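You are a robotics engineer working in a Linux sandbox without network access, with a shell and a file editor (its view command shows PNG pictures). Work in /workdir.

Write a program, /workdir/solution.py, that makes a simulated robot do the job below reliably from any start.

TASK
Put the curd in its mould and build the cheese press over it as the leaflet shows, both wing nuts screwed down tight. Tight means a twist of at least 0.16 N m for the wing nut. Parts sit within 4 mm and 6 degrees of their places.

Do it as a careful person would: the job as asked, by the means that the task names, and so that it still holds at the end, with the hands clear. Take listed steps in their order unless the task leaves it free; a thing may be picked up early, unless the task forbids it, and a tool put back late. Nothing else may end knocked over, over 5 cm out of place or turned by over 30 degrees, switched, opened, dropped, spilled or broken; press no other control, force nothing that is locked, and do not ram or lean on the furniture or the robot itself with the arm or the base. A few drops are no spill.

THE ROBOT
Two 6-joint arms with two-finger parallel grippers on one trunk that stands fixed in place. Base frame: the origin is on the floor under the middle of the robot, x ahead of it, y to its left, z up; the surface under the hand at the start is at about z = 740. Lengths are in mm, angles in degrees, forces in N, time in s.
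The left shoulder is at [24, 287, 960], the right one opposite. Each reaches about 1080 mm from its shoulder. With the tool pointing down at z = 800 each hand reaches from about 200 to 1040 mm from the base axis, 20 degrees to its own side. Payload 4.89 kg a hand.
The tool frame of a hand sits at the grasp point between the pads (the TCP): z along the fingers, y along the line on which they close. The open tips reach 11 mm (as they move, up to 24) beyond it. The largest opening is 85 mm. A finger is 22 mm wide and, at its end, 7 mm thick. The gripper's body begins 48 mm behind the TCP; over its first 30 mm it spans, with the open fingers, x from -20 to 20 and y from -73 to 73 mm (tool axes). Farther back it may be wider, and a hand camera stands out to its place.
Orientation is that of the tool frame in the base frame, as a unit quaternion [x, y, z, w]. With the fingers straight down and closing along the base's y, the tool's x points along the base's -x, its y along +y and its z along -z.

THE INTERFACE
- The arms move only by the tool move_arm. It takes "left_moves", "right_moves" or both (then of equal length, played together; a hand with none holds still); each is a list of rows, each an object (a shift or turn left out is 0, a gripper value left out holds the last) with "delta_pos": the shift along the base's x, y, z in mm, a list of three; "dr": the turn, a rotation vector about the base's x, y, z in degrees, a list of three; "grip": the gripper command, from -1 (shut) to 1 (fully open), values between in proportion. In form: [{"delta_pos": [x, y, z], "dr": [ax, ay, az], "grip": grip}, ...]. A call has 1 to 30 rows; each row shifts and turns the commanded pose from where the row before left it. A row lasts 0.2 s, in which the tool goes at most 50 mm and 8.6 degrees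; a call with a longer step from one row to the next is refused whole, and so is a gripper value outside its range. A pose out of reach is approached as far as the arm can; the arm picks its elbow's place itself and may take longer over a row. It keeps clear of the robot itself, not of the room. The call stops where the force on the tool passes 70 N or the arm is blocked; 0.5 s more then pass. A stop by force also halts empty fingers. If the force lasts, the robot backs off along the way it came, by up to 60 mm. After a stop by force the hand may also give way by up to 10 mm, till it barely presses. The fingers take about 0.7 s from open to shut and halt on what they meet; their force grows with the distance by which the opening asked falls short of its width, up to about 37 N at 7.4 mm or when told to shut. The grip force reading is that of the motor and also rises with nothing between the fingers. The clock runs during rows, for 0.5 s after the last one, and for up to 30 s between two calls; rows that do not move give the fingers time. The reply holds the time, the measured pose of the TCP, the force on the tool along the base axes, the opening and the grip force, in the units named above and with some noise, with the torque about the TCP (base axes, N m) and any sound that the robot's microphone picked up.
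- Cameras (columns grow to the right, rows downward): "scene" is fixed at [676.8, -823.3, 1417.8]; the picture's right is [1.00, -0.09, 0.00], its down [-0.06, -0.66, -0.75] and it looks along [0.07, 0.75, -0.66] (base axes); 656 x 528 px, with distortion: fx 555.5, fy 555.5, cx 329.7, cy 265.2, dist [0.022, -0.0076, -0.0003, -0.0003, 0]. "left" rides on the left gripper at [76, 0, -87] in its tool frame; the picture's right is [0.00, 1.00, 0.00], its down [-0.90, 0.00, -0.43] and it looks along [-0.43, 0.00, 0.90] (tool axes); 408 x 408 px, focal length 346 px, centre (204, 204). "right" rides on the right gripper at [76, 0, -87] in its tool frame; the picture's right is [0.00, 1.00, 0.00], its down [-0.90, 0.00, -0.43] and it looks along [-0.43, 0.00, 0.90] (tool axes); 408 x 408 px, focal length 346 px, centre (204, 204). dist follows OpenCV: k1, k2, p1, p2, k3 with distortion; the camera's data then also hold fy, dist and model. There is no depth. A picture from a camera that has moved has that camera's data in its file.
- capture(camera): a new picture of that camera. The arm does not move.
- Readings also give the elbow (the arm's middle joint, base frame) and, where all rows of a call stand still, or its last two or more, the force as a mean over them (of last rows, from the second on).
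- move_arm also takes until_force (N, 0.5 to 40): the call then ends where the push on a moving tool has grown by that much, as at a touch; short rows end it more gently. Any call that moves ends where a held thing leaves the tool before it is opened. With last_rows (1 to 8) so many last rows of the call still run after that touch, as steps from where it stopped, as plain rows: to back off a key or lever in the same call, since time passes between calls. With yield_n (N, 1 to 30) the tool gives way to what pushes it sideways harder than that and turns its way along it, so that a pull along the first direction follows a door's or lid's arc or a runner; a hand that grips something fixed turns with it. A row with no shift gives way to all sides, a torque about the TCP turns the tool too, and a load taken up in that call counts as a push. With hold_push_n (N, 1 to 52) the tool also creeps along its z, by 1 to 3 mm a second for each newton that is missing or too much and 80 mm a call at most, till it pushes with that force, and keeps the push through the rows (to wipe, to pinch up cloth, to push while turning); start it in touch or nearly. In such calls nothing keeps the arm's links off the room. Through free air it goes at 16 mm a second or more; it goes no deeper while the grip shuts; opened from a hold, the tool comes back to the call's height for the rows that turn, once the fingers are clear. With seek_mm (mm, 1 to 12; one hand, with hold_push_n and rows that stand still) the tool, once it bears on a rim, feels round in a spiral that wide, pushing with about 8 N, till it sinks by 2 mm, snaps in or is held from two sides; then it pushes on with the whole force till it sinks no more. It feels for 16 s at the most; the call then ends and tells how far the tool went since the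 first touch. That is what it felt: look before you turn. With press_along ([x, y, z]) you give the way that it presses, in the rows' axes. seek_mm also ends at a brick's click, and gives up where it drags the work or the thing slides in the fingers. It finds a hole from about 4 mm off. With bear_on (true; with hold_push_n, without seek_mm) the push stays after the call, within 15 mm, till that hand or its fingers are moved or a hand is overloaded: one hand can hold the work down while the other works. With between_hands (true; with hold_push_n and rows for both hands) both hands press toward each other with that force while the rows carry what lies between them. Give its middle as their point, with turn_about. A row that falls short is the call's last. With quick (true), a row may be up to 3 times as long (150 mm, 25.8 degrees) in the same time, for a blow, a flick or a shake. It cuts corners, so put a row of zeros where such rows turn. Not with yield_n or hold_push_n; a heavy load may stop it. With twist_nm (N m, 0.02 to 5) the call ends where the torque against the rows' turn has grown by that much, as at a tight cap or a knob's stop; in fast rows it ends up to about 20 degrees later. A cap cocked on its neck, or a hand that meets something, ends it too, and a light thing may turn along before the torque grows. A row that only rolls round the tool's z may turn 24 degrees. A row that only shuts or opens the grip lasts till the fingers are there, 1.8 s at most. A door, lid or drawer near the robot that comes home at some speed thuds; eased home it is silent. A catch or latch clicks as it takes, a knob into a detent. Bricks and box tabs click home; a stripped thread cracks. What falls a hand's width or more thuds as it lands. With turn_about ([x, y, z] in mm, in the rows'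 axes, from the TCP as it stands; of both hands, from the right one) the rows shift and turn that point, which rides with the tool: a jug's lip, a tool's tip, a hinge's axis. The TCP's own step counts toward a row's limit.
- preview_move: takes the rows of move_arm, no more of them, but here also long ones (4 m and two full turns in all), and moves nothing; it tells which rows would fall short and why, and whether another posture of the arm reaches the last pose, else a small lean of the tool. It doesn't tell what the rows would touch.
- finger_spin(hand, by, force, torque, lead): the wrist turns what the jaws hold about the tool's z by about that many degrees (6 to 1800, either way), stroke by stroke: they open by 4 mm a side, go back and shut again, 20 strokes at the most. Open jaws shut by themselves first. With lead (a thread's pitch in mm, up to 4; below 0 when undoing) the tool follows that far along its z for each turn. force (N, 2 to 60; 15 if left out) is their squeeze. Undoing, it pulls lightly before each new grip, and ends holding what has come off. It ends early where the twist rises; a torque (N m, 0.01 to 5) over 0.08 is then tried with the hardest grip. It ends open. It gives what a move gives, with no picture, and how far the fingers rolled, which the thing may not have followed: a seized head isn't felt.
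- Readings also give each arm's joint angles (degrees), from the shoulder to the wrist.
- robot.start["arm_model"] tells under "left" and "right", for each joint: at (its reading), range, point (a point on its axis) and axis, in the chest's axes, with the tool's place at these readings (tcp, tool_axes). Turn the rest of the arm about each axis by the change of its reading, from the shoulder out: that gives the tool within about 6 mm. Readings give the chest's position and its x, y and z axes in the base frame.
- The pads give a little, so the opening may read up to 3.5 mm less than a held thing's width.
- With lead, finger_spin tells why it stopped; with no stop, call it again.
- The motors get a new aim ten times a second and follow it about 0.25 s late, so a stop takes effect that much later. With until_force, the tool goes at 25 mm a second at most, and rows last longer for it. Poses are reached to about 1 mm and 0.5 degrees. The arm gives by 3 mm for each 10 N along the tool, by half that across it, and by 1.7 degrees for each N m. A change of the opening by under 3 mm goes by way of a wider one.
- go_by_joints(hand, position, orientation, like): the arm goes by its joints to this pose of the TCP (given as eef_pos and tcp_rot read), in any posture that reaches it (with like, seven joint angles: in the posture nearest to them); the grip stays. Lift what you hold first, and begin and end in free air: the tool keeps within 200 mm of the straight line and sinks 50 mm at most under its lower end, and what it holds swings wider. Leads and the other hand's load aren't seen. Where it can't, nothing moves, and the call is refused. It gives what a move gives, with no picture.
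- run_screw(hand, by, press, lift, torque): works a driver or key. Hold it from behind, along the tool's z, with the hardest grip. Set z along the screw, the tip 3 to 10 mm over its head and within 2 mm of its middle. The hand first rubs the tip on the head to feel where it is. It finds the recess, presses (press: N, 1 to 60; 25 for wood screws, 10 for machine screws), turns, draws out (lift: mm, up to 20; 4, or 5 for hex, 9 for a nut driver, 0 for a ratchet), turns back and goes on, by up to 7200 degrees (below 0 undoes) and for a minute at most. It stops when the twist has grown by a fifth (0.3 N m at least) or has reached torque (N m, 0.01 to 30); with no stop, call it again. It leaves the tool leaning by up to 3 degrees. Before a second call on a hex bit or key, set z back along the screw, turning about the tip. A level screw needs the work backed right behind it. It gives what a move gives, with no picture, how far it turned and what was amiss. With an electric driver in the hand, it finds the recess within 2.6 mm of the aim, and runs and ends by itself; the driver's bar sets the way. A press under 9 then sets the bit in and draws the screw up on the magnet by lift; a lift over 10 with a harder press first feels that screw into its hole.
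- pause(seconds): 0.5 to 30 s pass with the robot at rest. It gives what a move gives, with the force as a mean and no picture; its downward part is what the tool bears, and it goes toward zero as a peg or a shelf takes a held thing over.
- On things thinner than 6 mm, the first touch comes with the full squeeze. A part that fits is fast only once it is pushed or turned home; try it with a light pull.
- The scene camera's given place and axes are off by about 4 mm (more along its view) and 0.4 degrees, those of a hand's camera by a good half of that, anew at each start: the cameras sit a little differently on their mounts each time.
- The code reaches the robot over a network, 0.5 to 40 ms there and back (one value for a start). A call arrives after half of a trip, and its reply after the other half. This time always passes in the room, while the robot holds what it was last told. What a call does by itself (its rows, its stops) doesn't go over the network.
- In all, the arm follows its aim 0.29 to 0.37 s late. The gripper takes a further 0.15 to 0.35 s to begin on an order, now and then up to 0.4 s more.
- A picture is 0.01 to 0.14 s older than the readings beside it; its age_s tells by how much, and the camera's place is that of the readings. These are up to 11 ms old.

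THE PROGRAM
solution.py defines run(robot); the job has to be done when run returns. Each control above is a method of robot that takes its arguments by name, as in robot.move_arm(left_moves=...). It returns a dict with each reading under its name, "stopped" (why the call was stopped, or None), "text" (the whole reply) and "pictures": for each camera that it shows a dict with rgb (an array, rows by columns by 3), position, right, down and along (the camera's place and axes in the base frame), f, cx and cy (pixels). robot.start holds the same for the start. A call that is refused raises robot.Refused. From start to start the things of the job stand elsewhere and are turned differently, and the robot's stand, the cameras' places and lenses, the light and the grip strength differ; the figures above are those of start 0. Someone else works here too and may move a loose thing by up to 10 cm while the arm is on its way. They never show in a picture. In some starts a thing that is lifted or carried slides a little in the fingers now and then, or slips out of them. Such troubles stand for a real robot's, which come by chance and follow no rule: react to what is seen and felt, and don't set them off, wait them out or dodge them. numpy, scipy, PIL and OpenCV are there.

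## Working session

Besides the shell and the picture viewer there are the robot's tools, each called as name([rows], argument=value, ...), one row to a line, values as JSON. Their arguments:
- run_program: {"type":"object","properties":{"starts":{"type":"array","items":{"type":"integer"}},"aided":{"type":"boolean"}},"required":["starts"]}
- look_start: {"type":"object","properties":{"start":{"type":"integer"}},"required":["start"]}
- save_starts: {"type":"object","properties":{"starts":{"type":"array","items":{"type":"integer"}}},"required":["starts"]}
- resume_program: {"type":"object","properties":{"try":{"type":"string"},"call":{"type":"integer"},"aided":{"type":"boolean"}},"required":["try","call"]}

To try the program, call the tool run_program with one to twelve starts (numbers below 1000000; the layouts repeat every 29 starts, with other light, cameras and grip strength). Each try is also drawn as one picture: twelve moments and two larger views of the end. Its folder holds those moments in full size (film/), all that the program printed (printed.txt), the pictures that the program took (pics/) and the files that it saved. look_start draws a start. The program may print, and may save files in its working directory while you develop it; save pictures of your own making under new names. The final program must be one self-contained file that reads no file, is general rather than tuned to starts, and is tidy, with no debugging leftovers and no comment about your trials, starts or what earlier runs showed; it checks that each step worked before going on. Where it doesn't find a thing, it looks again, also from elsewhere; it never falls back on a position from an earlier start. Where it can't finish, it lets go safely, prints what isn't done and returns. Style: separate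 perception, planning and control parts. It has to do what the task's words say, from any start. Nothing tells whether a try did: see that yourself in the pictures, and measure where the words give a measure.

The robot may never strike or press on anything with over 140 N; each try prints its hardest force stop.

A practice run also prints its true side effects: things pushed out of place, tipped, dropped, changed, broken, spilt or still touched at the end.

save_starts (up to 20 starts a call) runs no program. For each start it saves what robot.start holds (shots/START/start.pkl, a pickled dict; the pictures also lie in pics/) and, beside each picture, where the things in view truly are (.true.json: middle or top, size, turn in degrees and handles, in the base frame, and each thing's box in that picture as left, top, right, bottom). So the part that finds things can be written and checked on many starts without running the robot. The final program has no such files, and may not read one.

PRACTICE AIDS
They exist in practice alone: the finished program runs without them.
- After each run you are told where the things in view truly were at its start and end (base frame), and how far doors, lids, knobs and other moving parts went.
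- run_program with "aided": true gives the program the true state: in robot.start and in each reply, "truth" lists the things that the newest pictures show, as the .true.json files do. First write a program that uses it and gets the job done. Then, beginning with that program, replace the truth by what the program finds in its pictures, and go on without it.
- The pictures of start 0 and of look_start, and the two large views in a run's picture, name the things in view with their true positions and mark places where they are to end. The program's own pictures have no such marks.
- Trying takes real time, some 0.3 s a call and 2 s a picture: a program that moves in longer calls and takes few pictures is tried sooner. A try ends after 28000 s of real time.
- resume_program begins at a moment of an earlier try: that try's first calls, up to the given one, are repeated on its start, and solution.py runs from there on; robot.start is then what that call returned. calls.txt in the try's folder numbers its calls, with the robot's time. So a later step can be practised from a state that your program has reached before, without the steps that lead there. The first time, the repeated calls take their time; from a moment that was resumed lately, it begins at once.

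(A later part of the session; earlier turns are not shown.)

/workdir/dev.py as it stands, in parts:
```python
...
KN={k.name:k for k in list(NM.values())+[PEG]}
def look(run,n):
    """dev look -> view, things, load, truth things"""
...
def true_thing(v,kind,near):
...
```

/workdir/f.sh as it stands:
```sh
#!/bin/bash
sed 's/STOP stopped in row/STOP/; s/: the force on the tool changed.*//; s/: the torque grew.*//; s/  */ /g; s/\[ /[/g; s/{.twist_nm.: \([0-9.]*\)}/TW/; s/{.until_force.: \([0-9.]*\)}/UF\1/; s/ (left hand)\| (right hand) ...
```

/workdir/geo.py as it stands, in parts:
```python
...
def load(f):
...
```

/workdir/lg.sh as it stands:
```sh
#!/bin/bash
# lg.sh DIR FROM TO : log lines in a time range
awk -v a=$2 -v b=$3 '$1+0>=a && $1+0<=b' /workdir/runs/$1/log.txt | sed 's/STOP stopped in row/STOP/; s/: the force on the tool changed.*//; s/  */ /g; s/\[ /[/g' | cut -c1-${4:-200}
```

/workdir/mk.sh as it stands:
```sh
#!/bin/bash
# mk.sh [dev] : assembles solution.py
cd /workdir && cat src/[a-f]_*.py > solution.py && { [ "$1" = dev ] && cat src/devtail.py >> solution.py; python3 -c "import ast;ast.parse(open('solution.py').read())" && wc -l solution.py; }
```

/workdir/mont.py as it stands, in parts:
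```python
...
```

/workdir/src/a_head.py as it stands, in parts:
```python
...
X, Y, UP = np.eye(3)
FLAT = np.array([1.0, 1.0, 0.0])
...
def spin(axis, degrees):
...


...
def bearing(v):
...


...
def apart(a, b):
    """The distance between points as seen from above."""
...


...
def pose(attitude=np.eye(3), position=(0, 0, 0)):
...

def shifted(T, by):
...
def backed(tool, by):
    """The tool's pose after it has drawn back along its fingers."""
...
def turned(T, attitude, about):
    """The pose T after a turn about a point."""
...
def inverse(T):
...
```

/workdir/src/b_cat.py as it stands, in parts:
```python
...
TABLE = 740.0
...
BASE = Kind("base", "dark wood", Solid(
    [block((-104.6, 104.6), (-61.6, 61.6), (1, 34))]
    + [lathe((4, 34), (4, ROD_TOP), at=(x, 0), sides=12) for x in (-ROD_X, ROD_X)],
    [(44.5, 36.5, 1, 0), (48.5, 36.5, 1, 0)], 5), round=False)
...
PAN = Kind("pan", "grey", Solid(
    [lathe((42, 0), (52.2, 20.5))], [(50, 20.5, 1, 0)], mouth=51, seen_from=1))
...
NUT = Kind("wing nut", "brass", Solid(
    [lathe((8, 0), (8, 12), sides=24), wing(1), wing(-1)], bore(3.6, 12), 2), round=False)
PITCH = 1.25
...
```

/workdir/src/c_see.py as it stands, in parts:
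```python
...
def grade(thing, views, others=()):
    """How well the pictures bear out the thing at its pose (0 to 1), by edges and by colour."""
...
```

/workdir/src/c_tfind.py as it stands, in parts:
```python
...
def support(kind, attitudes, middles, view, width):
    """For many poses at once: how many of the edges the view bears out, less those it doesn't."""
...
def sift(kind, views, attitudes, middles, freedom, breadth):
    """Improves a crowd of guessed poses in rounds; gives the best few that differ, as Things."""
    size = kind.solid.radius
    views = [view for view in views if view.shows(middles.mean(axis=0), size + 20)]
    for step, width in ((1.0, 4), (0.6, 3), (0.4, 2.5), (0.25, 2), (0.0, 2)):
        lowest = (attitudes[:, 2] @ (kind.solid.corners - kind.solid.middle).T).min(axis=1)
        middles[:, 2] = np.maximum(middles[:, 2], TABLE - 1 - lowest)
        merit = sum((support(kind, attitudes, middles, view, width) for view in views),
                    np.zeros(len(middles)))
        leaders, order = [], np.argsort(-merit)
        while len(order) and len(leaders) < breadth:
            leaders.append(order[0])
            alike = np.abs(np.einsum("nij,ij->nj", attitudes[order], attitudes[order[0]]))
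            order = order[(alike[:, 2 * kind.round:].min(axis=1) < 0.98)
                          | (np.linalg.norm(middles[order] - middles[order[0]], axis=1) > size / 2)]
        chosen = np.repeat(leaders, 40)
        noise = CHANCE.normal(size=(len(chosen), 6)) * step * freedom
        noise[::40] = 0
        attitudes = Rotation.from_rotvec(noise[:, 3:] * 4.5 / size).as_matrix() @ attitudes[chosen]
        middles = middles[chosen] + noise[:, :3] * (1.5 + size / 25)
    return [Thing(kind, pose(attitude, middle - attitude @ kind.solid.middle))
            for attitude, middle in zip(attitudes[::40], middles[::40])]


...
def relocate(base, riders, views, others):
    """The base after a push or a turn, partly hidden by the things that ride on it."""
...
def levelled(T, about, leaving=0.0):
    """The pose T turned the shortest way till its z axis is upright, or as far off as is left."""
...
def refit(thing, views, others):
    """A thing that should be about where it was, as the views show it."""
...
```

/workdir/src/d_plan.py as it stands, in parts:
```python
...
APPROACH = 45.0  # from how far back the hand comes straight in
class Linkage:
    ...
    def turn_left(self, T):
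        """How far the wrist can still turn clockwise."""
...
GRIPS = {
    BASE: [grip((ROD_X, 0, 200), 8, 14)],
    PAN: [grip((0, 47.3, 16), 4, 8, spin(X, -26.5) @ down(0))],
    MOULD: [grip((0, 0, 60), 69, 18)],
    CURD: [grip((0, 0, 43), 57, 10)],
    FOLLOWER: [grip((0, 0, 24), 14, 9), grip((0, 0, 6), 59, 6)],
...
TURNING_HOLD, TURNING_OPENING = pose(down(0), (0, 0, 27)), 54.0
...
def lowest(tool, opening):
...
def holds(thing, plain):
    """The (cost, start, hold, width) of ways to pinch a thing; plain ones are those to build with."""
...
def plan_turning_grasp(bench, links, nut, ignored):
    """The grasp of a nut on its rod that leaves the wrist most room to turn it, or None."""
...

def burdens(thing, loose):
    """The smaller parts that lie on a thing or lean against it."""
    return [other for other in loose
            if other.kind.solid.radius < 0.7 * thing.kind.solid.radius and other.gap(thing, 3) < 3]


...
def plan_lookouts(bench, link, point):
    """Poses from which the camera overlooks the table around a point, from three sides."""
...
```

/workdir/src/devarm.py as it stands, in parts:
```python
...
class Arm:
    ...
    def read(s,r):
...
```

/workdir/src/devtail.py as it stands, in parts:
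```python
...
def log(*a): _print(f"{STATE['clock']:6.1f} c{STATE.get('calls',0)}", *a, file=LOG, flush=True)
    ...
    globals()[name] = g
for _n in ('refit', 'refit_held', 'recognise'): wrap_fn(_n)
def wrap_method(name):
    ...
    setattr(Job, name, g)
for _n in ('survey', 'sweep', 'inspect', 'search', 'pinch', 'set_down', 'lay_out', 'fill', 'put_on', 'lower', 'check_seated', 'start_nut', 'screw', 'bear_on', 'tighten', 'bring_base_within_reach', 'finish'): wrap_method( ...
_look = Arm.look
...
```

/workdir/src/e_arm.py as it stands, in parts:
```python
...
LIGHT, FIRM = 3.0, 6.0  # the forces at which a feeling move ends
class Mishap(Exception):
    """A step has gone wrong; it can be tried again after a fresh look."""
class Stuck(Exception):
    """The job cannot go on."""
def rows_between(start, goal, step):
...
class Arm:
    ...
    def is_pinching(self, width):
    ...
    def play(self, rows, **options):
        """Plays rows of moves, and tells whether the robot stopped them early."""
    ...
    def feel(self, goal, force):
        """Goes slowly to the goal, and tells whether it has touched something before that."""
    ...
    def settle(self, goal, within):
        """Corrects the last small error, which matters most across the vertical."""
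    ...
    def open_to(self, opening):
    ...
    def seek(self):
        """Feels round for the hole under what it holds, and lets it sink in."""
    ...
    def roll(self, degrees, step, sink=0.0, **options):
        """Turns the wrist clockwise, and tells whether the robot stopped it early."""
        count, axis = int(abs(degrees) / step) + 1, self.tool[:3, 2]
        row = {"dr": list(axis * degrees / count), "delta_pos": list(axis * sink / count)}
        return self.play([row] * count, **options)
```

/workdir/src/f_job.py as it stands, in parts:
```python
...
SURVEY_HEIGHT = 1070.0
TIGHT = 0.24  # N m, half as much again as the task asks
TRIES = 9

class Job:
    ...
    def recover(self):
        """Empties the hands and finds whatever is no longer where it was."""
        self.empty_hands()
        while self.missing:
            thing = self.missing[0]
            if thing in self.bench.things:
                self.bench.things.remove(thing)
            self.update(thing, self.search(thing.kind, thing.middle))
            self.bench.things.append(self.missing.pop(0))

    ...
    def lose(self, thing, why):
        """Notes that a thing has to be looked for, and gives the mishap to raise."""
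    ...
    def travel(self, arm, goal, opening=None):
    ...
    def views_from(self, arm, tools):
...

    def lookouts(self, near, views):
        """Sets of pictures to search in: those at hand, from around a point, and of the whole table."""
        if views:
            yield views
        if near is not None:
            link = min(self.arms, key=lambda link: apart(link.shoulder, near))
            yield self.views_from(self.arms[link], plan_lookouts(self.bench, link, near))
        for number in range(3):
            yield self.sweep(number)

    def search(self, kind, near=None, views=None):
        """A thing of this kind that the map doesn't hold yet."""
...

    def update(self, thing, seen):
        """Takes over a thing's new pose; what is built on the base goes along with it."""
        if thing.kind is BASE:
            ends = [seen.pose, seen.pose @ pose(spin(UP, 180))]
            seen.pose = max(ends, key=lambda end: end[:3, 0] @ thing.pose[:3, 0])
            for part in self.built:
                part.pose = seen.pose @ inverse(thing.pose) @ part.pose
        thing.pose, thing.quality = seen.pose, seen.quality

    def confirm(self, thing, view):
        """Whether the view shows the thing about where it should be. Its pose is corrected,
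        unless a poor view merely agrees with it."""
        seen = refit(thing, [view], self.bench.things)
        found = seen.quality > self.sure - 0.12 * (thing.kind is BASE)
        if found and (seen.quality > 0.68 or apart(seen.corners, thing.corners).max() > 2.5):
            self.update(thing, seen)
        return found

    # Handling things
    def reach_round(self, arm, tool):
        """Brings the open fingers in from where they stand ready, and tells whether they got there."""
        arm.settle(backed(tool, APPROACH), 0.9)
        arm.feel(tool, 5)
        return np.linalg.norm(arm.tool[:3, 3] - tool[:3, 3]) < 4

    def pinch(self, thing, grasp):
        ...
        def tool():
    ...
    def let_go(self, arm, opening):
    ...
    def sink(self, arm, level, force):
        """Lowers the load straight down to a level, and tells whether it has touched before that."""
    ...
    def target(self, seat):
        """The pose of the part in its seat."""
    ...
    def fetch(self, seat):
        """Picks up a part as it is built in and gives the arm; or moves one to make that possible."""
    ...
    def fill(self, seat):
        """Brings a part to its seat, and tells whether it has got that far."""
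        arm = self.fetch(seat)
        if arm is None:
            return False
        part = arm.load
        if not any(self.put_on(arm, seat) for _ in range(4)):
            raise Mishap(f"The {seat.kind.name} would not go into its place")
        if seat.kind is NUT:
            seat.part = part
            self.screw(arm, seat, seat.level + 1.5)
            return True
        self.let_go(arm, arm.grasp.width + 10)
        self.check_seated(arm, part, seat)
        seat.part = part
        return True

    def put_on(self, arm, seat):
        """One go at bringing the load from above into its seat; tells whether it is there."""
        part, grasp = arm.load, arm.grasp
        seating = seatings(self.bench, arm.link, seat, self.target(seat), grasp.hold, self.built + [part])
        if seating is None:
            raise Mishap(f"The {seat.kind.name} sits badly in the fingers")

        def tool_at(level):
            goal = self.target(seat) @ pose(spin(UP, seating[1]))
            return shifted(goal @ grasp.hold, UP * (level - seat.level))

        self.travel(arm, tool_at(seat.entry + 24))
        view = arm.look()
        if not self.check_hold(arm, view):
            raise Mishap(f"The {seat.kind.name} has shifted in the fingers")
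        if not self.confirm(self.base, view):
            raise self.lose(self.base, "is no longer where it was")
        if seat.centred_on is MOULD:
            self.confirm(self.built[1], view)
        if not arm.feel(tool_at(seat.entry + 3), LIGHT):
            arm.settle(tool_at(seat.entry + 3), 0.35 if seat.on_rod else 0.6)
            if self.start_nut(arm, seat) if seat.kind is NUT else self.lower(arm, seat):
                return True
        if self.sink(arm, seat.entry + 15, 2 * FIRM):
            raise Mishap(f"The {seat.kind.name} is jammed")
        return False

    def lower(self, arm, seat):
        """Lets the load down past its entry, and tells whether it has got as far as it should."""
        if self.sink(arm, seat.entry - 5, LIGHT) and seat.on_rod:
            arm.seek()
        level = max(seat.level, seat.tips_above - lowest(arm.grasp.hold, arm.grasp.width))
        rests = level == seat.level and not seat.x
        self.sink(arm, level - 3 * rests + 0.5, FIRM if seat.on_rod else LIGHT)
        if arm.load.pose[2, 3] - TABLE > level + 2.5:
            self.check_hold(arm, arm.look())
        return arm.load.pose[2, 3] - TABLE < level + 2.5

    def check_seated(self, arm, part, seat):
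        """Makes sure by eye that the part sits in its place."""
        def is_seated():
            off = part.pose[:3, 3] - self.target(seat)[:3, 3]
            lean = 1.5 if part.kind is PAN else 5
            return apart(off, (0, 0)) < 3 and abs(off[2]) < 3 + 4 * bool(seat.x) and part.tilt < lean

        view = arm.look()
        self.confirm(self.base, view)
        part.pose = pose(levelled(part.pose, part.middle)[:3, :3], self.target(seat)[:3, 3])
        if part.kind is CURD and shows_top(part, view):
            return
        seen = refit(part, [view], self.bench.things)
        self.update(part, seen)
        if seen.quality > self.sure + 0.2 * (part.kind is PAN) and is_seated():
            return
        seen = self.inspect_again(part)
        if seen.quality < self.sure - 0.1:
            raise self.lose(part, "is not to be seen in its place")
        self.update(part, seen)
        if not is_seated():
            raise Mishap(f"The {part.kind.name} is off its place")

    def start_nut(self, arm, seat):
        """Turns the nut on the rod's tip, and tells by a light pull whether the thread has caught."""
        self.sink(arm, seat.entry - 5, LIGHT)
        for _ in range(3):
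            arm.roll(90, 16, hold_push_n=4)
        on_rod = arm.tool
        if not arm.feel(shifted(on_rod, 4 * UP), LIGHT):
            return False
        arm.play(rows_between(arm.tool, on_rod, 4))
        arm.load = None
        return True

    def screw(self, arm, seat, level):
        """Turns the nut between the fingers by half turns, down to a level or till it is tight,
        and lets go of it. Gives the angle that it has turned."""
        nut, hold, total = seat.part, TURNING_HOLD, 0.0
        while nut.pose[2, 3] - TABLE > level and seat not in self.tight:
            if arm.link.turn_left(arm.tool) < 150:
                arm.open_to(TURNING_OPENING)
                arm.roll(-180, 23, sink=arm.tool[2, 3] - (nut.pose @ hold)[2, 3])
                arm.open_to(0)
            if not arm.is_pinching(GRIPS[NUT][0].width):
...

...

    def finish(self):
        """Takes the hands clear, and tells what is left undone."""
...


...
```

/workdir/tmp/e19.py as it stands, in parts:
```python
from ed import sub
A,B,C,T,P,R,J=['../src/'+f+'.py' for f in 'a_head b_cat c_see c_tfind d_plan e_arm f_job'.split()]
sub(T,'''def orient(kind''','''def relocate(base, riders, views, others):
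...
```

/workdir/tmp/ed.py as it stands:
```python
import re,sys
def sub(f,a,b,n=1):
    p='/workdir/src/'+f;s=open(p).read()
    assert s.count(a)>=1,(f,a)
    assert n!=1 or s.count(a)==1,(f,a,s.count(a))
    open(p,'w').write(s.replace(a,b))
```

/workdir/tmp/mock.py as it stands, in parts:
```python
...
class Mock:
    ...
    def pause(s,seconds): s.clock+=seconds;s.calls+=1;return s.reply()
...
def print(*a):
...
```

```bash
cd /workdir && export OMP_NUM_THREADS=1 OPENBLAS_NUM_THREADS=1; cat > tmp/c1.py <<'E'
exec(open('dev.py').read())
for d in sorted(glob.glob('runs/01[67]*')):
    run=d[5:];n=None
    for l in open(d+'/log.txt'):
        m=re.search(r'look v(\d+)',l)
        if m: n=int(m.group(1))
        m=re.search(r' refit [\d.]+s (.*?) q([\d.]+) \[(.*?)\]',l)
        if m and float(m.group(2))<0.5:
            v,th,ld=look(run,n);k=KN[m.group(1)];at=np.array(m.group(3).split(),float)
            t=min([t for t in th if t.kind is k],key=lambda t:np.linalg.norm(t.middle-at))
            if np.linalg.norm(t.middle-at)>12: continue
            s=refit(t,[v],th);u=true_thing(v,k,t.middle)
            print(run[2:],n,k.name,f'q{s.quality:.2f} old{grade(t,[v],[o for o in th if o is not t]):.2f} d{apart(s.corners,t.corners).max():.1f}','true off',u and np.round(t.middle-u['centre']))
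E
python3 tmp/c1.py
```

```text
6_start20 29 base q0.38 old0.41 d1.9 true off [-0. -1.  0.]
6_start20 30 base q0.36 old0.34 d1.2 true off [-1. -2.  0.]
6_start53 36 base q0.47 old0.46 d0.6 true off [ 0. -1.  0.]
6_start53 36 pan q0.26 old0.18 d1.4 true off [  0. -10.  -5.]
7_start20 29 base q0.37 old0.43 d1.9 true off [ 0. -1.  0.]
7_start20 42 base q0.45 old0.43 d2.7 true off [ 0. -1. -0.]
7_start20 43 base q0.37 old0.35 d2.0 true off [-1. -2. -0.]
7_start20 55 follower q0.57 old0.53 d0.7 true off [ 0. -0.  1.]
7_start20 73 spring q0.45 old0.36 d0.6 true off [-0. -0.  1.]
7_start20 101 base q0.49 old0.38 d2.3 true off [-0. -1.  0.]
7_start20 108 base q0.07 old0.05 d1.9 true off [ -5. -28.   0.]
7_start22 43 base q0.49 old0.33 d2.0 true off [ 0. -0. -0.]
7_start22 44 base q0.37 old0.22 d2.2 true off [ 0. -0. -0.]
7_start22 59 follower q0.65 old0.58 d0.7 true off [0. 0. 0.]
7_start22 106 base q0.46 old0.32 d3.0 true off [-1. -0. -0.]
7_start22 121 base q0.09 old0.08 d3.0 true off [ 4. 15. -0.]
7_start24 42 follower q0.59 old0.50 d1.0 true off [0. 0. 0.]
7_start25 59 follower q0.41 old0.40 d1.1 true off [-0.  0.  1.]
7_start4 41 mould q0.53 old0.43 d1.6 true off [-1. -3.  0.]
7_start4 44 follower q0.58 old0.60 d0.6 true off [ 0. -0.  0.]
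7_start4 93 base q0.11 old0.12 d1.3 true off [-32.   3.  -0.]
7_start53 29 base q0.46 old0.42 d1.6 true off [-0. -0.  0.]
7_start53 30 base q0.47 old0.33 d2.3 true off [-0. -0.  0.]
7_start53 42 follower q0.49 old0.41 d0.8 true off [ 1. -0.  1.]
7_start53 71 washer q0.41 old0.30 d1.2 true off [1. 1. 3.]
7_start54 31 mould q0.05 old0.05 d0.1 true off [-16. -74.   0.]
7_start54 49 follower q0.61 old0.58 d0.4 true off [ 1. -0.  0.]
7_start54 102 base q0.05 old0.00 d4.1 true off [ 7. 22. -0.]
7_start54 119 base q0.11 old0.11 d1.4 true off [35.  6. -0.]
7_start9 29 base q0.33 old0.30 d0.9 true off [-0. -0.  0.]
```

```bash
cd /workdir && ./lg.sh 017_start54 975 1060 | ./f.sh 170 | grep -v 'w5[34]\.' | head -30
```

```text
 976.2 c552 r n8 d[-0. -0.1 -0.6] a180.0 TW -> [810.7 -15.4 981. ] F[3.3 -13.8 10.9] M[-0.19, 0.0, 0.03] w15.1 g40.3 
 983.4 c555 r n1 d[0. 0. 0.] -> [810.2 -11.2 972.4] F[4.2 -4.7 1.1] M[-0.09, -0.01, 0.05] w15.2 g39.5 
 987.3 c556 r n19 d[-0. -0.1 -0.6] a180.0 TW -> [812.7 -18.2 978.8] F[6. -0.4 -4.2] M[0.29, 0.02, 0.1] w7.3 g25.1 STOP 10
 987.3 c556 > bear_on 
 989.4 c558 r n2 d[0. 0. 0.] a2.0 -> [811.7 -17.7 979.7] F[1.8 -3.6 -1.1] M[0.35, -0.04, 0.07] w4.9 g35.8 
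 991.5 c560 r n2 d[0. 0. 0.] a2.0 -> [812.5 -18.1 979.6] F[-0.3 -4.4 0.1] M[0.36, -0.06, 0.1] w4.9 g36.0 
 993.6 c562 r n2 d[0. 0. 0.] a2.0 -> [812.4 -18.7 979.4] F[0.8 -4.3 0.7] M[0.4, -0.01, 0.09] w4.9 g35.9 
 995.7 c564 r n2 d[0. 0. 0.] a2.0 -> [812.3 -18.8 979.8] F[0.4 -5.2 0.4] M[0.35, 0.03, 0.06] w4.9 g36.1 
 997.8 c566 r n2 d[0. 0. 0.] a2.0 -> [812.4 -19.2 979.9] F[0.9 -4.5 0.1] M[0.4, -0.01, 0.08] w4.9 g36.2 
 999.9 c568 r n2 d[0. 0. 0.] a2.0 -> [812.3 -19.5 980.2] F[1.8 -6.6 2.6] M[0.34, 0.01, 0.11] w4.9 g36.4 
1006.5 c571 r n1 d[0. 0. 0.] -> [810.5 -20.7 986. ] F[-2.2 -11.7 14.6] M[-0.44, 0.16, 0.1] w13.4 g39.0 
1011.3 c572 r n19 d[-0. -0.1 -0.6] a180.0 TW -> [813.6 -26. 986.8] F[2.2 -5.5 1.3] M[0.25, 0.14, 0.06] w5.2 g35.8 STOP 17
1011.3 c572 > bear_on 
1013.4 c574 r n2 d[0. 0. 0.] a2.0 -> [813.8 -26.4 986.9] F[2. -5.3 2.3] M[0.23, 0.23, 0.14] w5.2 g36.5 
1015.6 c576 r n2 d[0. 0. 0.] a2.0 -> [814.2 -26.1 987.5] F[1.7 -5.9 1.6] M[0.19, 0.2, 0.16] w5.2 g36.1 
1017.7 c578 r n2 d[0. 0. 0.] a2.0 -> [814.3 -26.3 987.9] F[2.2 -6.3 1.7] M[0.19, 0.2, 0.15] w5.2 g36.8 
1019.8 c580 r n2 d[0. 0. 0.] a2.0 -> [814.5 -26.6 987.8] F[2.4 -6.5 2.6] M[0.17, 0.2, 0.14] w5.2 g35.9 
1021.9 c582 r n2 d[0. 0. 0.] a2.0 -> [814.8 -26.5 988.2] F[2.7 -7.3 3.8] M[0.17, 0.21, 0.16] w4.8 g36.6 
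1024.1 c584 r n2 d[0. 0. 0.] a2.0 -> [814.5 -26.6 988.7] F[5.5 -6.6 4.6] M[0.21, 0.16, 0.17] w5.2 g37.0 
1028.0 c586 ## The wing nut is in its place.
1028.0 c586 > fill wing nut
1028.0 c586 > pinch wing nut w16/35 lean0
1040.5 c588 l n30 d[90.4 -639.5 -200. ] a24.8 -> [542.1 -160.2 872.3] F[-0.5 -0.3 0.1] M[-0.02, 0.0, 0.01] w35.6 g0.0 
1042.0 c589 l n4 d[4.1 -29.1 -59.8] a1.1 -> [548.1 -186.4 811.5] F[-0.1 0.1 -0.3] M[0.01, 0.0, -0.01] w35.0 g0.1 
1043.0 c591 look v100 [547.9 -186.3 811.6] F[-0.3 -0.1 -0.3] M[0.02, -0.04, 0.06]
1043.0 c591 refit wing nut q0.83 [546.1 -188.2 751. ] z740.0 tilt0.0 yaw-26.2 | err[0.1 -0.2 0. ] foot740.0 tilt0 yaw154.0
1043.9 c592 l n1 d[-1.2 -1.3 -0.7] a0.1 -> [545.7 -188.8 810.4] F[0.2 -0.6 -0.6] M[-0.03, -0.01, -0.01] w35.5 g0.1 
1047.0 c593 l n12 d[0.4 0.6 -44.7] a0.1 UF5 -> [544.9 -189. 765.5] F[-0.5 -0.4 -0.7] M[0.0, -0.01, -0.02] w35.5 g0.1 
1048.0 c595 look v101 [545.1 -188.9 765.5] F[1.2 -0.3 -0.5] M[-0.01, 0.0, 0.03]
1048.0 c595 refit wing nut q0.84 [546. -188.1 751. ] z740.0 tilt0.0 yaw-26.5 | err[0. -0.1 0. ] foot740.0 tilt0 yaw154.0
```

```bash
cd /workdir && ./lg.sh 017_start54 880 1028 | ./f.sh 150 | sed -n '8,75p' | grep -v ' a2.0 '
```

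```text
 885.9 c508 > start_nut wing nut
 887.0 c509 r n2 d[0. 0. -7.8] UF3.0 -> [809.2 -10.7 983.2] F[1.4 -2.4 -1. ] M[0.0, -0.08, -0.01] w16.1 g39.9 STOP 2
 890.4 c511 r n6 d[0. 0. 0.] a90.0 {'hold_push_n': 4} -> [809.7 -10.3 982.9] F[3.3 -1.6 3.3] M[-0.04, 0.07, 0.06] w16.1 g39.9 
 892.3 c512 r n6 d[0. 0. 0.] a90.0 {'hold_push_n': 4} -> [809.9 -11.1 982.6] F[4.3 -2.2 3.2] M[-0.15, -0.12, 0.03] w16.1 g39.1 
 894.2 c513 r n6 d[0. 0. 0.] a90.0 {'hold_push_n': 4} -> [809. -11.6 982.1] F[1.6 -5.1 5.3] M[-0.12, 0.06, 0.03] w16.1 g39.7 
 895.3 c514 r n2 d[0. 0. 4.] UF3.0 -> [809. -11.5 982.1] F[0.6 -3.6 -1. ] M[-0.08, 0.02, -0.01] w16.1 g40.2 STOP 2
 897.6 c516 r n1 d[0.1 -0.1 0. ] a0.3 -> [809. -11.5 982.1] F[2. -5. -0.6] M[-0.09, -0.07, 0.0] w16.1 g39.6 
 897.6 c516 > screw wing nut 
 899.5 c517 r n1 d[0. 0. 0.] -> [809. -11.5 982.1] F[-0.7 -0.6 0.5] M[0.0, -0.02, 0.01] w54.0 g0.1 
 902.0 c518 r n8 d[-0. 0. 1.4] a180.0 -> [809.1 -9. 983.5] F[0.2 0.6 0.9] M[0.01, 0.01, 0.0] w53.5 g0.0 
 903.6 c519 r n1 d[0. 0. 0.] -> [809.5 -9.4 984. ] F[0. -1.3 -0.9] M[-0.03, -0.03, 0.0] w15.9 g39.8 
 906.1 c520 r n8 d[0. -0. -0.6] a180.0 TW -> [808.3 -12.6 983.1] F[0.2 -6.3 1.5] M[-0.17, 0.18, 0.03] w15.9 g39.7 
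 908.0 c521 r n1 d[0. 0. 0.] -> [808.3 -12.7 983.1] F[0.1 0.8 -0.1] M[0.01, 0.02, 0.02] w53.9 g0.0 
 910.3 c522 r n8 d[0. -0. -0.2] a180.0 -> [808.1 -9.3 982.2] F[-1.1 0.2 1.1] M[0.02, 0.03, 0.04] w53.9 g0.1 
 912.0 c523 r n1 d[0. 0. 0.] -> [808.8 -9.8 982.1] F[0.7 -2.5 0.4] M[-0.02, -0.02, 0.02] w16.1 g39.5 
 914.4 c524 r n8 d[0. -0. -0.6] a180.0 TW -> [808.8 -11.6 982.2] F[1.7 -6.6 2. ] M[-0.03, 0.09, -0.01] w16.1 g40.3 
 916.8 c525 r n1 d[0. 0. 0.] -> [809.2 -12.3 981.8] F[-0.6 0.4 -0.2] M[-0.02, -0.02, -0.03] w53.8 g0.1 
 919.0 c526 r n8 d[-0. 0. 0.4] a180.0 -> [808.9 -9.5 982.6] F[-0.7 -0.5 -0.6] M[-0.01, -0.01, 0.0] w53.8 g0.1 
 920.9 c527 r n1 d[0. 0. 0.] -> [809.7 -10.4 983. ] F[2.7 -2. 0.1] M[-0.01, -0.01, 0.01] w15.8 g40.2 
 923.4 c528 r n8 d[0. -0. -0.6] a180.0 TW -> [808.8 -11.6 982.3] F[-0.3 -5.2 2.6] M[-0.12, 0.13, 0.04] w15.8 g40.0 
 925.3 c529 r n1 d[0. 0. 0.] -> [808.8 -11.7 982.3] F[-0.3 0.1 -0.1] M[-0.01, 0.01, 0.03] w54.5 g0.1 
 927.7 c530 r n8 d[0. -0. -0.7] a180.0 -> [808.7 -9.5 980.6] F[0.2 -0.4 -0.1] M[0.04, 0.01, 0.03] w54.5 g0.1 
 929.3 c531 r n1 d[0. 0. 0.] -> [809. -9.9 980.5] F[1.7 -1. -0.1] M[-0.06, 0.0, 0.0] w15.4 g40.0 
 931.6 c532 r n8 d[0. -0. -0.6] a180.0 TW -> [807.9 -12. 980.6] F[-1.1 -5.9 0.3] M[-0.14, 0.14, 0.01] w14.9 g39.7 
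 934.0 c533 r n1 d[0. 0. 0.] -> [808.3 -12.7 980. ] F[0. -0.4 -0.1] M[0.0, 0.04, 0.01] w54.0 g0.0 
 936.3 c534 r n8 d[0. 0.1 1. ] a180.0 -> [808.1 -9.3 980.4] F[0.6 -0.7 0.8] M[0.01, 0.0, -0.03] w54.0 g0.2 
 938.0 c535 r n1 d[0. 0. 0.] -> [808.8 -9.9 981. ] F[2.2 -0.7 1.1] M[-0.04, 0.01, -0.03] w14.8 g39.5 
 940.2 c536 r n8 d[-0. -0. -0.6] a180.0 TW -> [809.2 -13. 981.3] F[1.9 -8.6 2.9] M[-0.2, 0.07, 0.05] w14.8 g40.1 
 942.6 c537 r n1 d[0. 0. 0.] -> [810. -13.8 980.3] F[0. 0.7 1.1] M[0.02, -0.02, 0.0] w54.0 g0.2 
 944.9 c538 r n8 d[0. 0. 0.1] a180.0 -> [808.2 -9.6 980.5] F[-0.8 -0.4 -0.1] M[-0.02, -0.01, -0.03] w54.0 g0.1 
 946.4 c539 r n1 d[0. 0. 0.] -> [809.2 -10.7 980.8] F[2.7 -2.6 0.6] M[-0.03, -0.06, -0.01] w14.6 g40.2 
 948.7 c540 r n8 d[-0. -0. -0.6] a180.0 TW -> [809.2 -14.3 980.9] F[1.5 -10.3 5. ] M[-0.15, 0.07, 0.01] w14.6 g39.6 
 951.1 c541 r n1 d[0. 0. 0.] -> [809.7 -15.6 980.2] F[-0.7 0.3 -0.3] M[-0.01, -0.02, -0.04] w54.1 g0.1 
 953.4 c542 r n8 d[-0. -0. -0.5] a180.0 -> [808.6 -9.3 978.7] F[-0.5 0. -0.2] M[0.04, 0.01, -0.01] w54.1 g0.1 
 955.1 c543 r n1 d[0. 0. 0.] -> [809.2 -10.6 979. ] F[1.1 -2.2 0.4] M[0.01, 0.04, 0.03] w15.2 g39.6 
 957.4 c544 r n8 d[-0. -0.1 -0.6] a180.0 TW -> [809.8 -13.7 982. ] F[1.8 -11.5 6. ] M[-0.19, 0.07, 0.06] w15.2 g39.5 
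 960.0 c545 r n1 d[0. 0. 0.] -> [810.6 -15. 981.5] F[0.2 -0.9 -0.2] M[0.02, 0.02, -0.03] w54.1 g0.1 
 962.4 c546 r n8 d[-0. -0.2 -2.4] a180.0 -> [808.9 -9.9 976.1] F[-0.8 0.5 0.4] M[0.01, 0.0, 0.0] w54.1 g0.1 
 964.2 c547 r n1 d[0. 0. 0.] -> [810.1 -12.2 976. ] F[4.1 -6.2 2.9] M[0.05, 0.19, 0.02] w15.3 g39.4 
 966.5 c548 r n8 d[-0. -0.1 -0.6] a180.0 TW -> [810.1 -15. 978.9] F[2.8 -13. 9.5] M[-0.15, -0.01, 0.05] w15.3 g40.2 
 969.2 c549 r n1 d[0. 0. 0.] -> [810.8 -16.6 977.3] F[-0.3 -0.7 -0.4] M[0.02, 0.01, -0.01] w54.2 g0.1 
 971.5 c550 r n8 d[0. 0.1 1.2] a180.0 -> [808.3 -9.2 975.8] F[-0.9 -0.3 1.2] M[-0.01, -0.01, -0.01] w54.2 g0.1 
 973.1 c551 r n1 d[0. 0. 0.] -> [810.1 -11.6 975.6] F[4.1 -4.3 2.5] M[-0.08, -0.09, 0.05] w15.1 g39.7 
 976.2 c552 r n8 d[-0. -0.1 -0.6] a180.0 TW -> [810.7 -15.4 981. ] F[3.3 -13.8 10.9] M[-0.19, 0.0, 0.03] w15.1 g40.3 
 978.7 c553 r n1 d[0. 0. 0.] -> [811.6 -17. 980.1] F[0.2 -0.2 1.3] M[0.0, 0.0, -0.01] w54.0 g0.1 
 981.3 c554 r n8 d[-0. -0.3 -2.2] a180.0 -> [808.5 -8.8 971.9] F[-0.1 -0.2 -1.2] M[0.01, 0.01, -0.01] w54.0 g0.0 
 983.4 c555 r n1 d[0. 0. 0.] -> [810.2 -11.2 972.4] F[4.2 -4.7 1.1] M[-0.09, -0.01, 0.05] w15.2 g39.5 
 987.3 c556 r n19 d[-0. -0.1 -0.6] a180.0 TW -> [812.7 -18.2 978.8] F[6. -0.4 -4.2] M[0.29, 0.02, 0.1] w7.3 g25.1 STOP 10
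 987.3 c556 > bear_on 
1002.4 c569 r n1 d[0. 0. 0.] -> [813.4 -20.5 979.3] F[0.6 -0.4 0.7] M[-0.01, 0.04, 0.0] w53.9 g0.0 
1004.8 c570 r n8 d[-0. -0.2 -1.7] a180.0 -> [811.1 -16.7 978.3] F[-1.9 -1.9 0.4] M[0.02, -0.03, -0.01] w54.3 g0.5 
1006.5 c571 r n1 d[0. 0. 0.] -> [810.5 -20.7 986. ] F[-2.2 -11.7 14.6] M[-0.44, 0.16, 0.1] w13.4 g39.0 
1011.3 c572 r n19 d[-0. -0.1 -0.6] a180.0 TW -> [813.6 -26. 986.8] F[2.2 -5.5 1.3] M[0.25, 0.14, 0.06] w5.2 g35.8 STOP 17
1011.3 c572 > bear_on 
1026.5 c585 r n1 d[0. 0. 0.] -> [814.6 -27.8 988.1] F[-0.2 -0.3 0.3] M[0.02, 0.01, 0.04] w53.9 g0.0 
1028.0 c586 r n4 d[-13.7 -1.1 44.6] -> [799.6 -26.5 1032.5] F[-0.3 -0.1 -0.1] M[0.01, 0.03, -0.01] w53.9 g0.1 
```

```bash
cd /workdir/tmp && cat > e20.py <<'E'
from ed import sub
import re
A,B,C,T,P,R,J=['../src/'+f+'.py' for f in 'a_head b_cat c_see c_tfind d_plan e_arm f_job'.split()]
sub(T,"""        merit = sum((support(kind, attitudes, middles, view, width) for view in views),
                    np.zeros(len(middles)))
""","""        merit = np.zeros(len(middles))
        for view, first in product(views, range(0, len(middles), 2000)):
            batch = slice(first, first + 2000)
            merit[batch] += support(kind, attitudes[batch], middles[batch], view, width)
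""")
sub(R,'''        """Turns the wrist clockwise, and tells whether the robot stopped it early."""
        count, axis = int(abs(degrees) / step) + 1, self.tool[:3, 2]
        row = {"dr": list(axis * degrees / count), "delta_pos": list(axis * sink / count)}
        return self.play([row] * count, **options)''','''        """Turns the hand clockwise about the vertical, and tells whether the robot stopped it early."""
        count = int(abs(degrees) / step) + 1
        row = {"dr": [0, 0, -degrees / count], "delta_pos": [0, 0, -sink / count]}
        return self.play([row] * count, **options)

    def mean_twist(self):
        """The torque with which the hand bears clockwise on what it holds."""
        twists = []
        for _ in range(3):
            self.pause()
            twists.append(self.twist)
        return np.mean(twists)''')
sub(J,"""TIGHT = 0.24  # N m, half as much again as the task asks
""","""SNUG, TIGHT = 0.12, 0.22  # N m: where a nut begins to bear, and a good third more than is asked
""")
sub(J,"""            self.update(thing, self.search(thing.kind, thing.middle))
""","""            self.update(thing, self.find_again(thing))
""")
sub(J,"""        if near is not None:
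            link = min(self.arms, key=lambda link: apart(link.shoulder, near))
            yield self.views_from(self.arms[link], plan_lookouts(self.bench, link, near))
""","""        if near is not None:
            yield self.look_around(near)
""")
sub(J,"""    def lookouts(self""","""    def look_around(self, point):
        link = min(self.arms, key=lambda link: apart(link.shoulder, point))
        return self.views_from(self.arms[link], plan_lookouts(self.bench, link, point))

    def lookouts(self""")
sub(J,"""    def update(self""","""    def find_again(self, thing):
        if thing.kind is BASE:
            seen = relocate(thing, self.built, self.look_around(thing.middle), self.bench.things)
            if seen.quality > self.sure - 0.1:
                return seen
        return self.search(thing.kind, thing.middle)

    def update(self""")
sub(J,"""        found = seen.quality > self.sure - 0.12 * (thing.kind is BASE)
        if found and (seen.quality > 0.68 or apart(seen.corners, thing.corners).max() > 2.5):
            self.update(thing, seen)
        return found
""","""        agrees = apart(seen.corners, thing.corners).max() < 3.5
        if seen.quality > (0.62 if agrees else self.sure):
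            self.update(thing, seen)
            return True
        return agrees and seen.quality > 0.25
""")
sub(J,"""        arm.feel(tool, 5)
        return np.linalg.norm(arm.tool[:3, 3] - tool[:3, 3]) < 4
""","""        touched = arm.feel(backed(tool, 2), 5)
        return not touched or np.linalg.norm(arm.tool[:3, 3] - tool[:3, 3]) < 4
""")
sub(J,"self.screw(arm, seat, seat.level + 1.5)","self.screw(arm, seat, seat.level + 4, 20)")
sub(J,"else self.lower(arm, seat):","else self.lower(arm, seat, tool_at):")
sub(J,'''    def lower(self, arm, seat):
        """Lets the load down past its entry, and tells whether it has got as far as it should."""
        if self.sink(arm, seat.entry - 5, LIGHT) and seat.on_rod:
            arm.seek()
        level = max(seat.level, seat.tips_above - lowest(arm.grasp.hold, arm.grasp.width))
''','''    def lower(self, arm, seat, tool_at):
        """Lets the load down past its entry, and tells whether it has got as far as it should."""
        level = max(seat.level, seat.tips_above - lowest(arm.grasp.hold, arm.grasp.width))
        if seat.on_rod:
            if self.sink(arm, seat.entry - 9, LIGHT):
                arm.seek()
        elif not self.sink(arm, level + 4, LIGHT):
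            arm.settle(tool_at(level + 4), 0.5)
''')
sub(J,"if seen.quality > self.sure + 0.2 * (part.kind is PAN) and is_seated():","if seen.quality > (0.7 if part.kind is PAN else 0.4) and is_seated():")
sub(J,"""        if seen.quality < self.sure - 0.1:
            raise self.lose(part, "is not to be""","""        if seen.quality < 0.3:
            raise self.lose(part, "is not to be""")
s=open(J).read()
a=s.index("    def screw(self");b=s.index("    def finish(self")
s=s[:a]+'''    def screw(self, arm, seat, level, step):
        """Turns the nut between the fingers by half turns, down to a level or till it is tight,
        and lets go of it. Gives the angle that it has turned."""
        nut, total = seat.part, 0.0
        try:
            while nut.pose[2, 3] - TABLE > level and seat not in self.tight:
                if arm.link.turn_left(arm.tool) < 150:
                    arm.open_to(TURNING_OPENING)
                    arm.roll(-180, 23)
                    self.close_on(arm, nut)
                before = arm.tool
                stroke = min(180, arm.link.turn_left(before))
                stopped = arm.roll(stroke, step, PITCH * stroke / 360, twist_nm=SNUG)
                stroke = arm.link.turn_left(before) - arm.link.turn_left(arm.tool)
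                nut.pose = nut_after_stroke(nut, before, arm.tool, stroke)
                total += stroke
                if stopped and self.bear_on(arm):
                    self.tight.append(seat)
        finally:
            self.let_go(arm, TURNING_OPENING)
        return total

    def close_on(self, arm, nut):
        """Centres the open fingers on a nut that is between them, and pinches it."""
        tools = [nut.pose @ pose(spin(UP, yaw)) @ TURNING_HOLD for yaw in (0, 180)]
        arm.settle(max(tools, key=lambda tool: tool[:3, 0] @ arm.tool[:3, 0]), 0.6)
        arm.open_to(0)
        if not arm.is_pinching(GRIPS[NUT][0].width):
            raise Mishap("The wing nut did not sit right in the fingers")

    def bear_on(self, arm):
        """Turns the nut on by small steps, and tells whether it comes to hold against the full twist."""
        for _ in range(12):
            twist = arm.mean_twist()
            if twist > max(0.19, TIGHT - 0.01 * self.setbacks):
                print(f"A wing nut holds against {twist:.2f} N m.")
                return True
            arm.roll(min(1.2 if twist > SNUG else 2.5, arm.link.turn_left(arm.tool)), 3)
        if twist > SNUG:
            raise Mishap("The press gives way to the twist")
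        return False

    def tighten(self):
        """Turns the two nuts in turn, so that the bars stay level, till neither gives any more."""
        nuts = [seat for seat in self.seats if seat.kind is NUT]
        for seat in nuts * 6:
            if seat not in self.tight:
                arm = self.take_nut(seat)
                if self.screw(arm, seat, seat.part.pose[2, 3] - TABLE - 2 * PITCH + 0.1, 4) > 30:
                    self.tight = [other for other in self.tight if other is seat]
        return len(self.tight) == len(nuts)

    def take_nut(self, seat):
        """Pinches a nut that is on its rod, and gives the arm that does so."""
        nut = seat.part
        grasp = plan_turning_grasp(self.bench, self.arms, nut, self.built)
        if grasp is None:
            raise Stuck("no hand can reach a wing nut")
        arm, alike = self.arms[grasp.link], inverse(nut.pose) @ grasp.start
        self.travel(arm, backed(grasp.start @ grasp.hold, APPROACH), grasp.opening)
        if not self.confirm(self.base, arm.look()):
            raise self.lose(self.base, "is no longer where it was")
        nut.pose = shifted(nut.pose, (self.target(seat) - nut.pose)[:3, 3] * FLAT)
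        try:
            if not self.reach_round(arm, nut.pose @ alike @ grasp.hold):
                raise Mishap("The fingers have met the wing nut")
            self.close_on(arm, nut)
        except Mishap:
            self.let_go(arm, grasp.opening)
            raise
        return arm

'''+s[b:]
open(J,'w').write(s)
sub(P,"""def burdens(""",'''def nut_after_stroke(nut, before, after, stroke):
    """The pose of a nut that the tool has turned. A hand that is off the rod's axis gets swung
    round it, so in a half turn the axis is midway between the hand's first place and its last."""
    axis = (before + after)[:3, 3] / 2 if stroke > 150 else nut.pose[:3, 3]
    return pose(spin(UP, bearing(-after[:3, 0])), (*axis[:2], nut.pose[2, 3] - PITCH * stroke / 360))


def burdens(''')
sub(J,"""        arm.play(rows_between(arm.tool, on_rod, 4))
        arm.load = None
""","""        arm.play(rows_between(arm.tool, on_rod, 4))
        arm.load.pose = levelled(arm.load.pose, arm.load.pose[:3, 3])
        arm.load = None
""")
E
python3 e20.py; cd ..; sed -i "s/'bear_on', 'tighten'/'bear_on', 'tighten', 'take_nut'/; s/for _n in ('refit', 'refit_held', 'recognise')/for _n in ('refit', 'refit_held', 'recognise', 'relocate')/" src/devtail.py; cat tmp/mock.py | head -70
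```

```text
exec(open('dev.py').read())
KINDS={k.name:k for k in list(NM.values())+[PEG]}
class Refused(Exception): pass
def load_bench(lay):
    b=Bench.__new__(Bench);b.bare,b.inland,b.room,th=pickle.load(open(f'tmp/bench{lay}.pkl','rb'));b.things=[Thing(KINDS[n],p,0.8) for n,p in th];b.failed_grasps=[];b.wall=AREA[b.inland>0][:,1].max()+80;return b
class Mock:
    Refused=Refused
    def __init__(s):
        s.T={'left':pose(down(0),(593,139,1030)),'right':pose(down(0),(611,-456,1090))};s.w={'left':85.,'right':85.};s.clock=0;s.calls=0;s.m=0;s.width=0;s.pinched=None;s.notes=[]
        s.start=dict(s.reply(),**{'chest position':[0,0,960],'arm_model':{'left':{'point':[[60,420,0]]},'right':{'point':[[60,-420,0]]}}})
    def reply(s,stopped=None):
        r={'stopped':stopped}
        for h in s.T: r.update({h+'_tcp_rot':Rotation.from_matrix(s.T[h][:3,:3]).as_quat(),h+'_eef_pos':s.T[h][:3,3].copy(),h+'_opening':s.w[h],h+'_moment':[0,0,s.m]})
        return r
    def pause(s,seconds): s.clock+=seconds;s.calls+=1;return s.reply()
    def note(s,t):
        if t not in s.notes: s.notes.append(t)
    def move_arm(s,left_moves=None,right_moves=None,**k):
        h='left' if left_moves else 'right';rows=left_moves or right_moves;assert 1<=len(rows)<=30;s.calls+=1;s.clock+=0.5
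        arm=[a for a in job.arms.values() if a.side==h][0];s.m=0
        for r in rows:
            d=np.array(r.get('delta_pos',[0,0,0.]));dr=np.array(r.get('dr',[0,0,0.]));s.clock+=0.2
            assert np.linalg.norm(d)<=50 and (np.linalg.norm(dr)<=8.6 or (np.linalg.norm(dr)<=24 and angle(abs(dr@s.T[h][:3,2])*s.T[h][:3,2],dr*np.sign(dr@s.T[h][:3,2]))<.5)),r
            T=s.T[h]=pose(Rotation.from_rotvec(dr,degrees=True).as_matrix()@s.T[h][:3,:3],s.T[h][:3,3]+d)
            if 'grip' in r:
                assert -1<=r['grip']<=1,r
                w=(r['grip']+1)*42.5;w=w if w>0 else (16 if s.pinched is None or job.seats[-2].part and not job.seats[-1].part and s.pinched is job.seats[-2].part else s.width);s.clock+=0.7*(abs(w-s.w[h])>1);s.w[h]=w
            q=arm.link.joints(T)
            if np.any(q<arm.link.LOW-[3,3,5,3,3,6]) or np.any(q>arm.link.HIGH+[3,3,3,3,3,6]): s.note(f'reach {h} {STAGE[0]} {np.flatnonzero((q<arm.link.LOW)|(q>arm.link.HIGH))}')
            ld=arm.load and Thing(arm.load.kind,T@inverse(arm.grasp.hold))
            if np.linalg.norm(d)>5 or np.linalg.norm(dr)>4 and 'twist_nm' not in k and 'hold_push_n' not in k:
                ign=[arm.load,s.pinched];g=gaps(job.bench,arm.link,T,s.w[h],ign,ld,limit=4)
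                if g.min()<0.5:
                    names=[t.kind.name for t in job.bench.things if t not in ign]+['fixture','fixture-arm','table-arm'];s.note(f'hit {names[np.argmin(g)]} {STAGE[0]} {g.min():.0f}')
            if 'until_force' in k and ld:
                if ld.corners[:,2].min()<TABLE-0.01 and d[2]<0:
                    s.T[h]=shifted(T,UP*(TABLE-ld.corners[:,2].min()));return s.reply('touch')
                if ld.kind is NUT and ld.pose[2,3]<958 and ld.pose[2,3]>940: s.T[h]=shifted(T,UP*(958-ld.pose[2,3]));return s.reply('touch')
                if ld.kind is NUT and d[2]>0 and 950<ld.pose[2,3]<965: return s.reply('pull')
            if 'twist_nm' in k:
                s.turned=getattr(s,'turned',{});key=tuple((T[:2,3]/40).round());s.turned[key]=s.turned.get(key,0)+np.linalg.norm(dr)
                if s.turned[key]>9/PITCH*360: s.m=0.22;return s.reply('twist')
        return s.reply()
STAGE=[''];MOVED=[]
def refit(thing,views,others): return Thing(thing.kind,thing.pose.copy(),0.8)
def refit_held(thing,view,others): return Thing(thing.kind,thing.pose.copy(),0.8)
def recognise(guess,views,others=()):
    t=min([t for t in ALL if t.kind is guess.kind],key=lambda t:np.linalg.norm(t.middle-guess.middle));p=t.pose
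    if t.tilt<25 and t in MOVED or t.tilt<1: p=levelled(p,t.middle);p[2,3]=TABLE if p[2,3]<TABLE+6 else p[2,3]
    return Thing(t.kind,p.copy(),0.8)
def shows_top(t,v): return True
def look(s): s.pause();s.robot.clock+=0;s.robot.pics=getattr(s.robot,'pics',0)+1;return None
Arm.look=look
def survey(s):
    s.sweep(0);s.bench=B
    for link,arm in s.arms.items(): s.views_from(arm,plan_calibration(link,s.base))
    for t in list(B.things):
        if t.kind in(SPRING,NUT): STAGE[0]='inspect';n=[len(plan_views(B,l,t)) for l in s.arms];max(n)<3 and robot.note(f'views {n}');s.inspect_again(t)
Job.survey=survey
Job.search=lambda s,kind,near=None,views=None:recognise(Thing(kind,pose(position=near-kind.solid.middle)),None)
_p=Job.pinch
def pinch(s,thing,grasp):
    robot.width=grasp.width;robot.pinched=thing;tool=grasp.start@grasp.hold;STAGE[0]=thing.kind.name
    g=gaps(s.bench,grasp.link,tool,grasp.opening,[thing]).min()
    OUT.append(f"{thing.kind.name.split()[-1][:4]}{'LR'[int(grasp.link.side<0)]}"+(f'(t{thing.tilt:.0f},l{angle(tool[:3,2],-UP):.0f},w{grasp.width:.0f})' if thing.tilt>.5 or tool[2,2]>-.99 and thing.kind is not PAN else '')+(f'[g{g:.1f}]' if g<4 else ''))
    return _p(s,thing,grasp)
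Job.pinch=pinch
_s=Job.set_down
def set_down(s,arm,goal): MOVED.append(arm.load);OUT.append(f'>{Thing(arm.load.kind,goal).tilt:.0f}');_s(s,arm,goal)
Job.set_down=set_down
```

```bash
cd /workdir/tmp && export OMP_NUM_THREADS=1 OPENBLAS_NUM_THREADS=1; python3 - <<'E'
from ed import sub
J='../src/f_job.py'
sub(J,'''        arm = self.fetch(seat)
        if arm is None:
            return False
''','''        arm = None if seat.part else self.fetch(seat)
        if arm is None:
            return bool(seat.part)
''')
sub('mock.py',"s.m=0.22;","s.m=0.25;")
E
cd ..; (python3 tmp/mock.py 24 6 0 > tmp/m1.txt 2>&1 &) ; python3 tmp/mock.py 7 18 11 2>&1 | cut -c1-400; sleep 5; cut -c1-400 tmp/m1.txt
```

```text
Traceback (most recent call last):
  File "/workdir/tmp/mock.py", line 80, in <module>
    try: job.do()
         ~~~~~~^^
  File "/workdir/src/f_job.py", line 22, in do
    self.persist(self.bring_base_within_reach)
    ~~~~~~~~~~~~^^^^^^^^^^^^^^^^^^^^^^^^^^^^^^
  File "/workdir/src/f_job.py", line 33, in persist
    self.recover()
    ~~~~~~~~~~~~^^
  File "/workdir/src/f_job.py", line 48, in recover
    self.update(thing, self.find_again(thing))
                       ~~~~~~~~~~~~~~~^^^^^^^
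  File "/workdir/src/f_job.py", line 193, in find_again
    seen = relocate(thing, self.built, self.look_around(thing.middle), self.bench.things)
  File "/workdir/src/c_tfind.py", line 106, in relocate
    options = sift(BASE, views, attitudes, base.middle + crowd * FLAT, np.array([1, 1, 0, 0, 0, 1]), 6)
  File "/workdir/src/c_tfind.py", line 68, in sift
    views = [view for view in views if view.shows(middles.mean(axis=0), size + 20)]
                                       ^^^^^^^^^^
AttributeError: 'NoneType' object has no attribute 'shows'Traceback (most recent call last):
  File "<stdin>", line 10, in <module>
  File "/workdir/tmp/ed.py", line 3, in sub
    p='/workdir/src/'+f;s=open(p).read()
                          ~~~~^^^
FileNotFoundError: [Errno 2] No such file or directory: '/workdir/src/mock.py'
```

```bash
cd /workdir && export OMP_NUM_THREADS=1 OPENBLAS_NUM_THREADS=1; sed -i 's/s.m=0.22;/s.m=0.25;/; s/^def shows_top(t,v): return True/def shows_top(t,v): return True\ndef relocate(b,r,v,o): return Thing(BASE,b.pose.copy(),0.8)/' tmp/mock.py; (python3 tmp/mock.py 24 6 0 > tmp/m1.txt 2>&1 &) ; python3 tmp/mock.py 7 18 11 2>&1 | cut -c1-400; sleep 5; cut -c1-400 tmp/m1.txt
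```

```text
7 cpu 13 sim 980 calls 475 pics 92 baseL panL moulL curdL follL pushL barR spriR spriL barR washR washR nutR[g2.2] nutR(t0,l10,w16) >0 nutR OK []
18 cpu 22 sim 1174 calls 555 pics 111 panL moulL curdR follL(t0,l20,w59) >0 follL pushL barR spriR spriL(t0,l40,w18) >0 spriL barR(t0,l20,w32) >0 barR washR washR >0 washL nutR nutL(t118,l38,w42) >20 nutL OK []
11 cpu 12 sim 929 calls 454 pics 87 panL moulL curdL follL pushL barR spriR spriR nutR(t45,l5,w4) >0 barR washR washR nutR nutR OK []
24 cpu 12 sim 894 calls 438 pics 81 panL moulL curdL follL pushL barR spriR spriR barR washR washR nutL nutR OK []
6 cpu 17 sim 1127 calls 527 pics 104 baseR panL moulL curdR follL pushL barR spriR spriL nutR >0 barR washR washR >0 washL nutR nutR >0 nutL OK []
0 cpu 12 sim 942 calls 460 pics 87 panL moulL curdL follL pushL barR spriR spriR barR washR washR nutR nutR(t118,l48,w42) >10 nutL OK []
"/workdir/src/f_job.py", line 33, in persist
    self.recover()
    ~~~~~~~~~~~~^^
  File "/workdir/src/f_job.py", line 48, in recover
    self.update(thing, self.find_again(thing))
                       ~~~~~~~~~~~~~~~^^^^^^^
  File "/workdir/src/f_job.py", line 193, in find_again
    seen = relocate(thing, self.built, self.look_around(thing.middle), self.bench.things)
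  File "/workdir/src/c_tfind.py", line 106, in relocate
    options = sift(BASE, views, attitudes, base.middle + crowd * FLAT, np.array([1, 1, 0, 0, 0, 1]), 6)
  File "/workdir/src/c_tfind.py", line 68, in sift
    views = [view for view in views if view.shows(middles.mean(axis=0), size + 20)]
                                       ^^^^^^^^^^
AttributeError: 'NoneType' object has no attribute 'shows'
```

```bash
cd /workdir && ./mk.sh dev
```

```text
2018 solution.py
```

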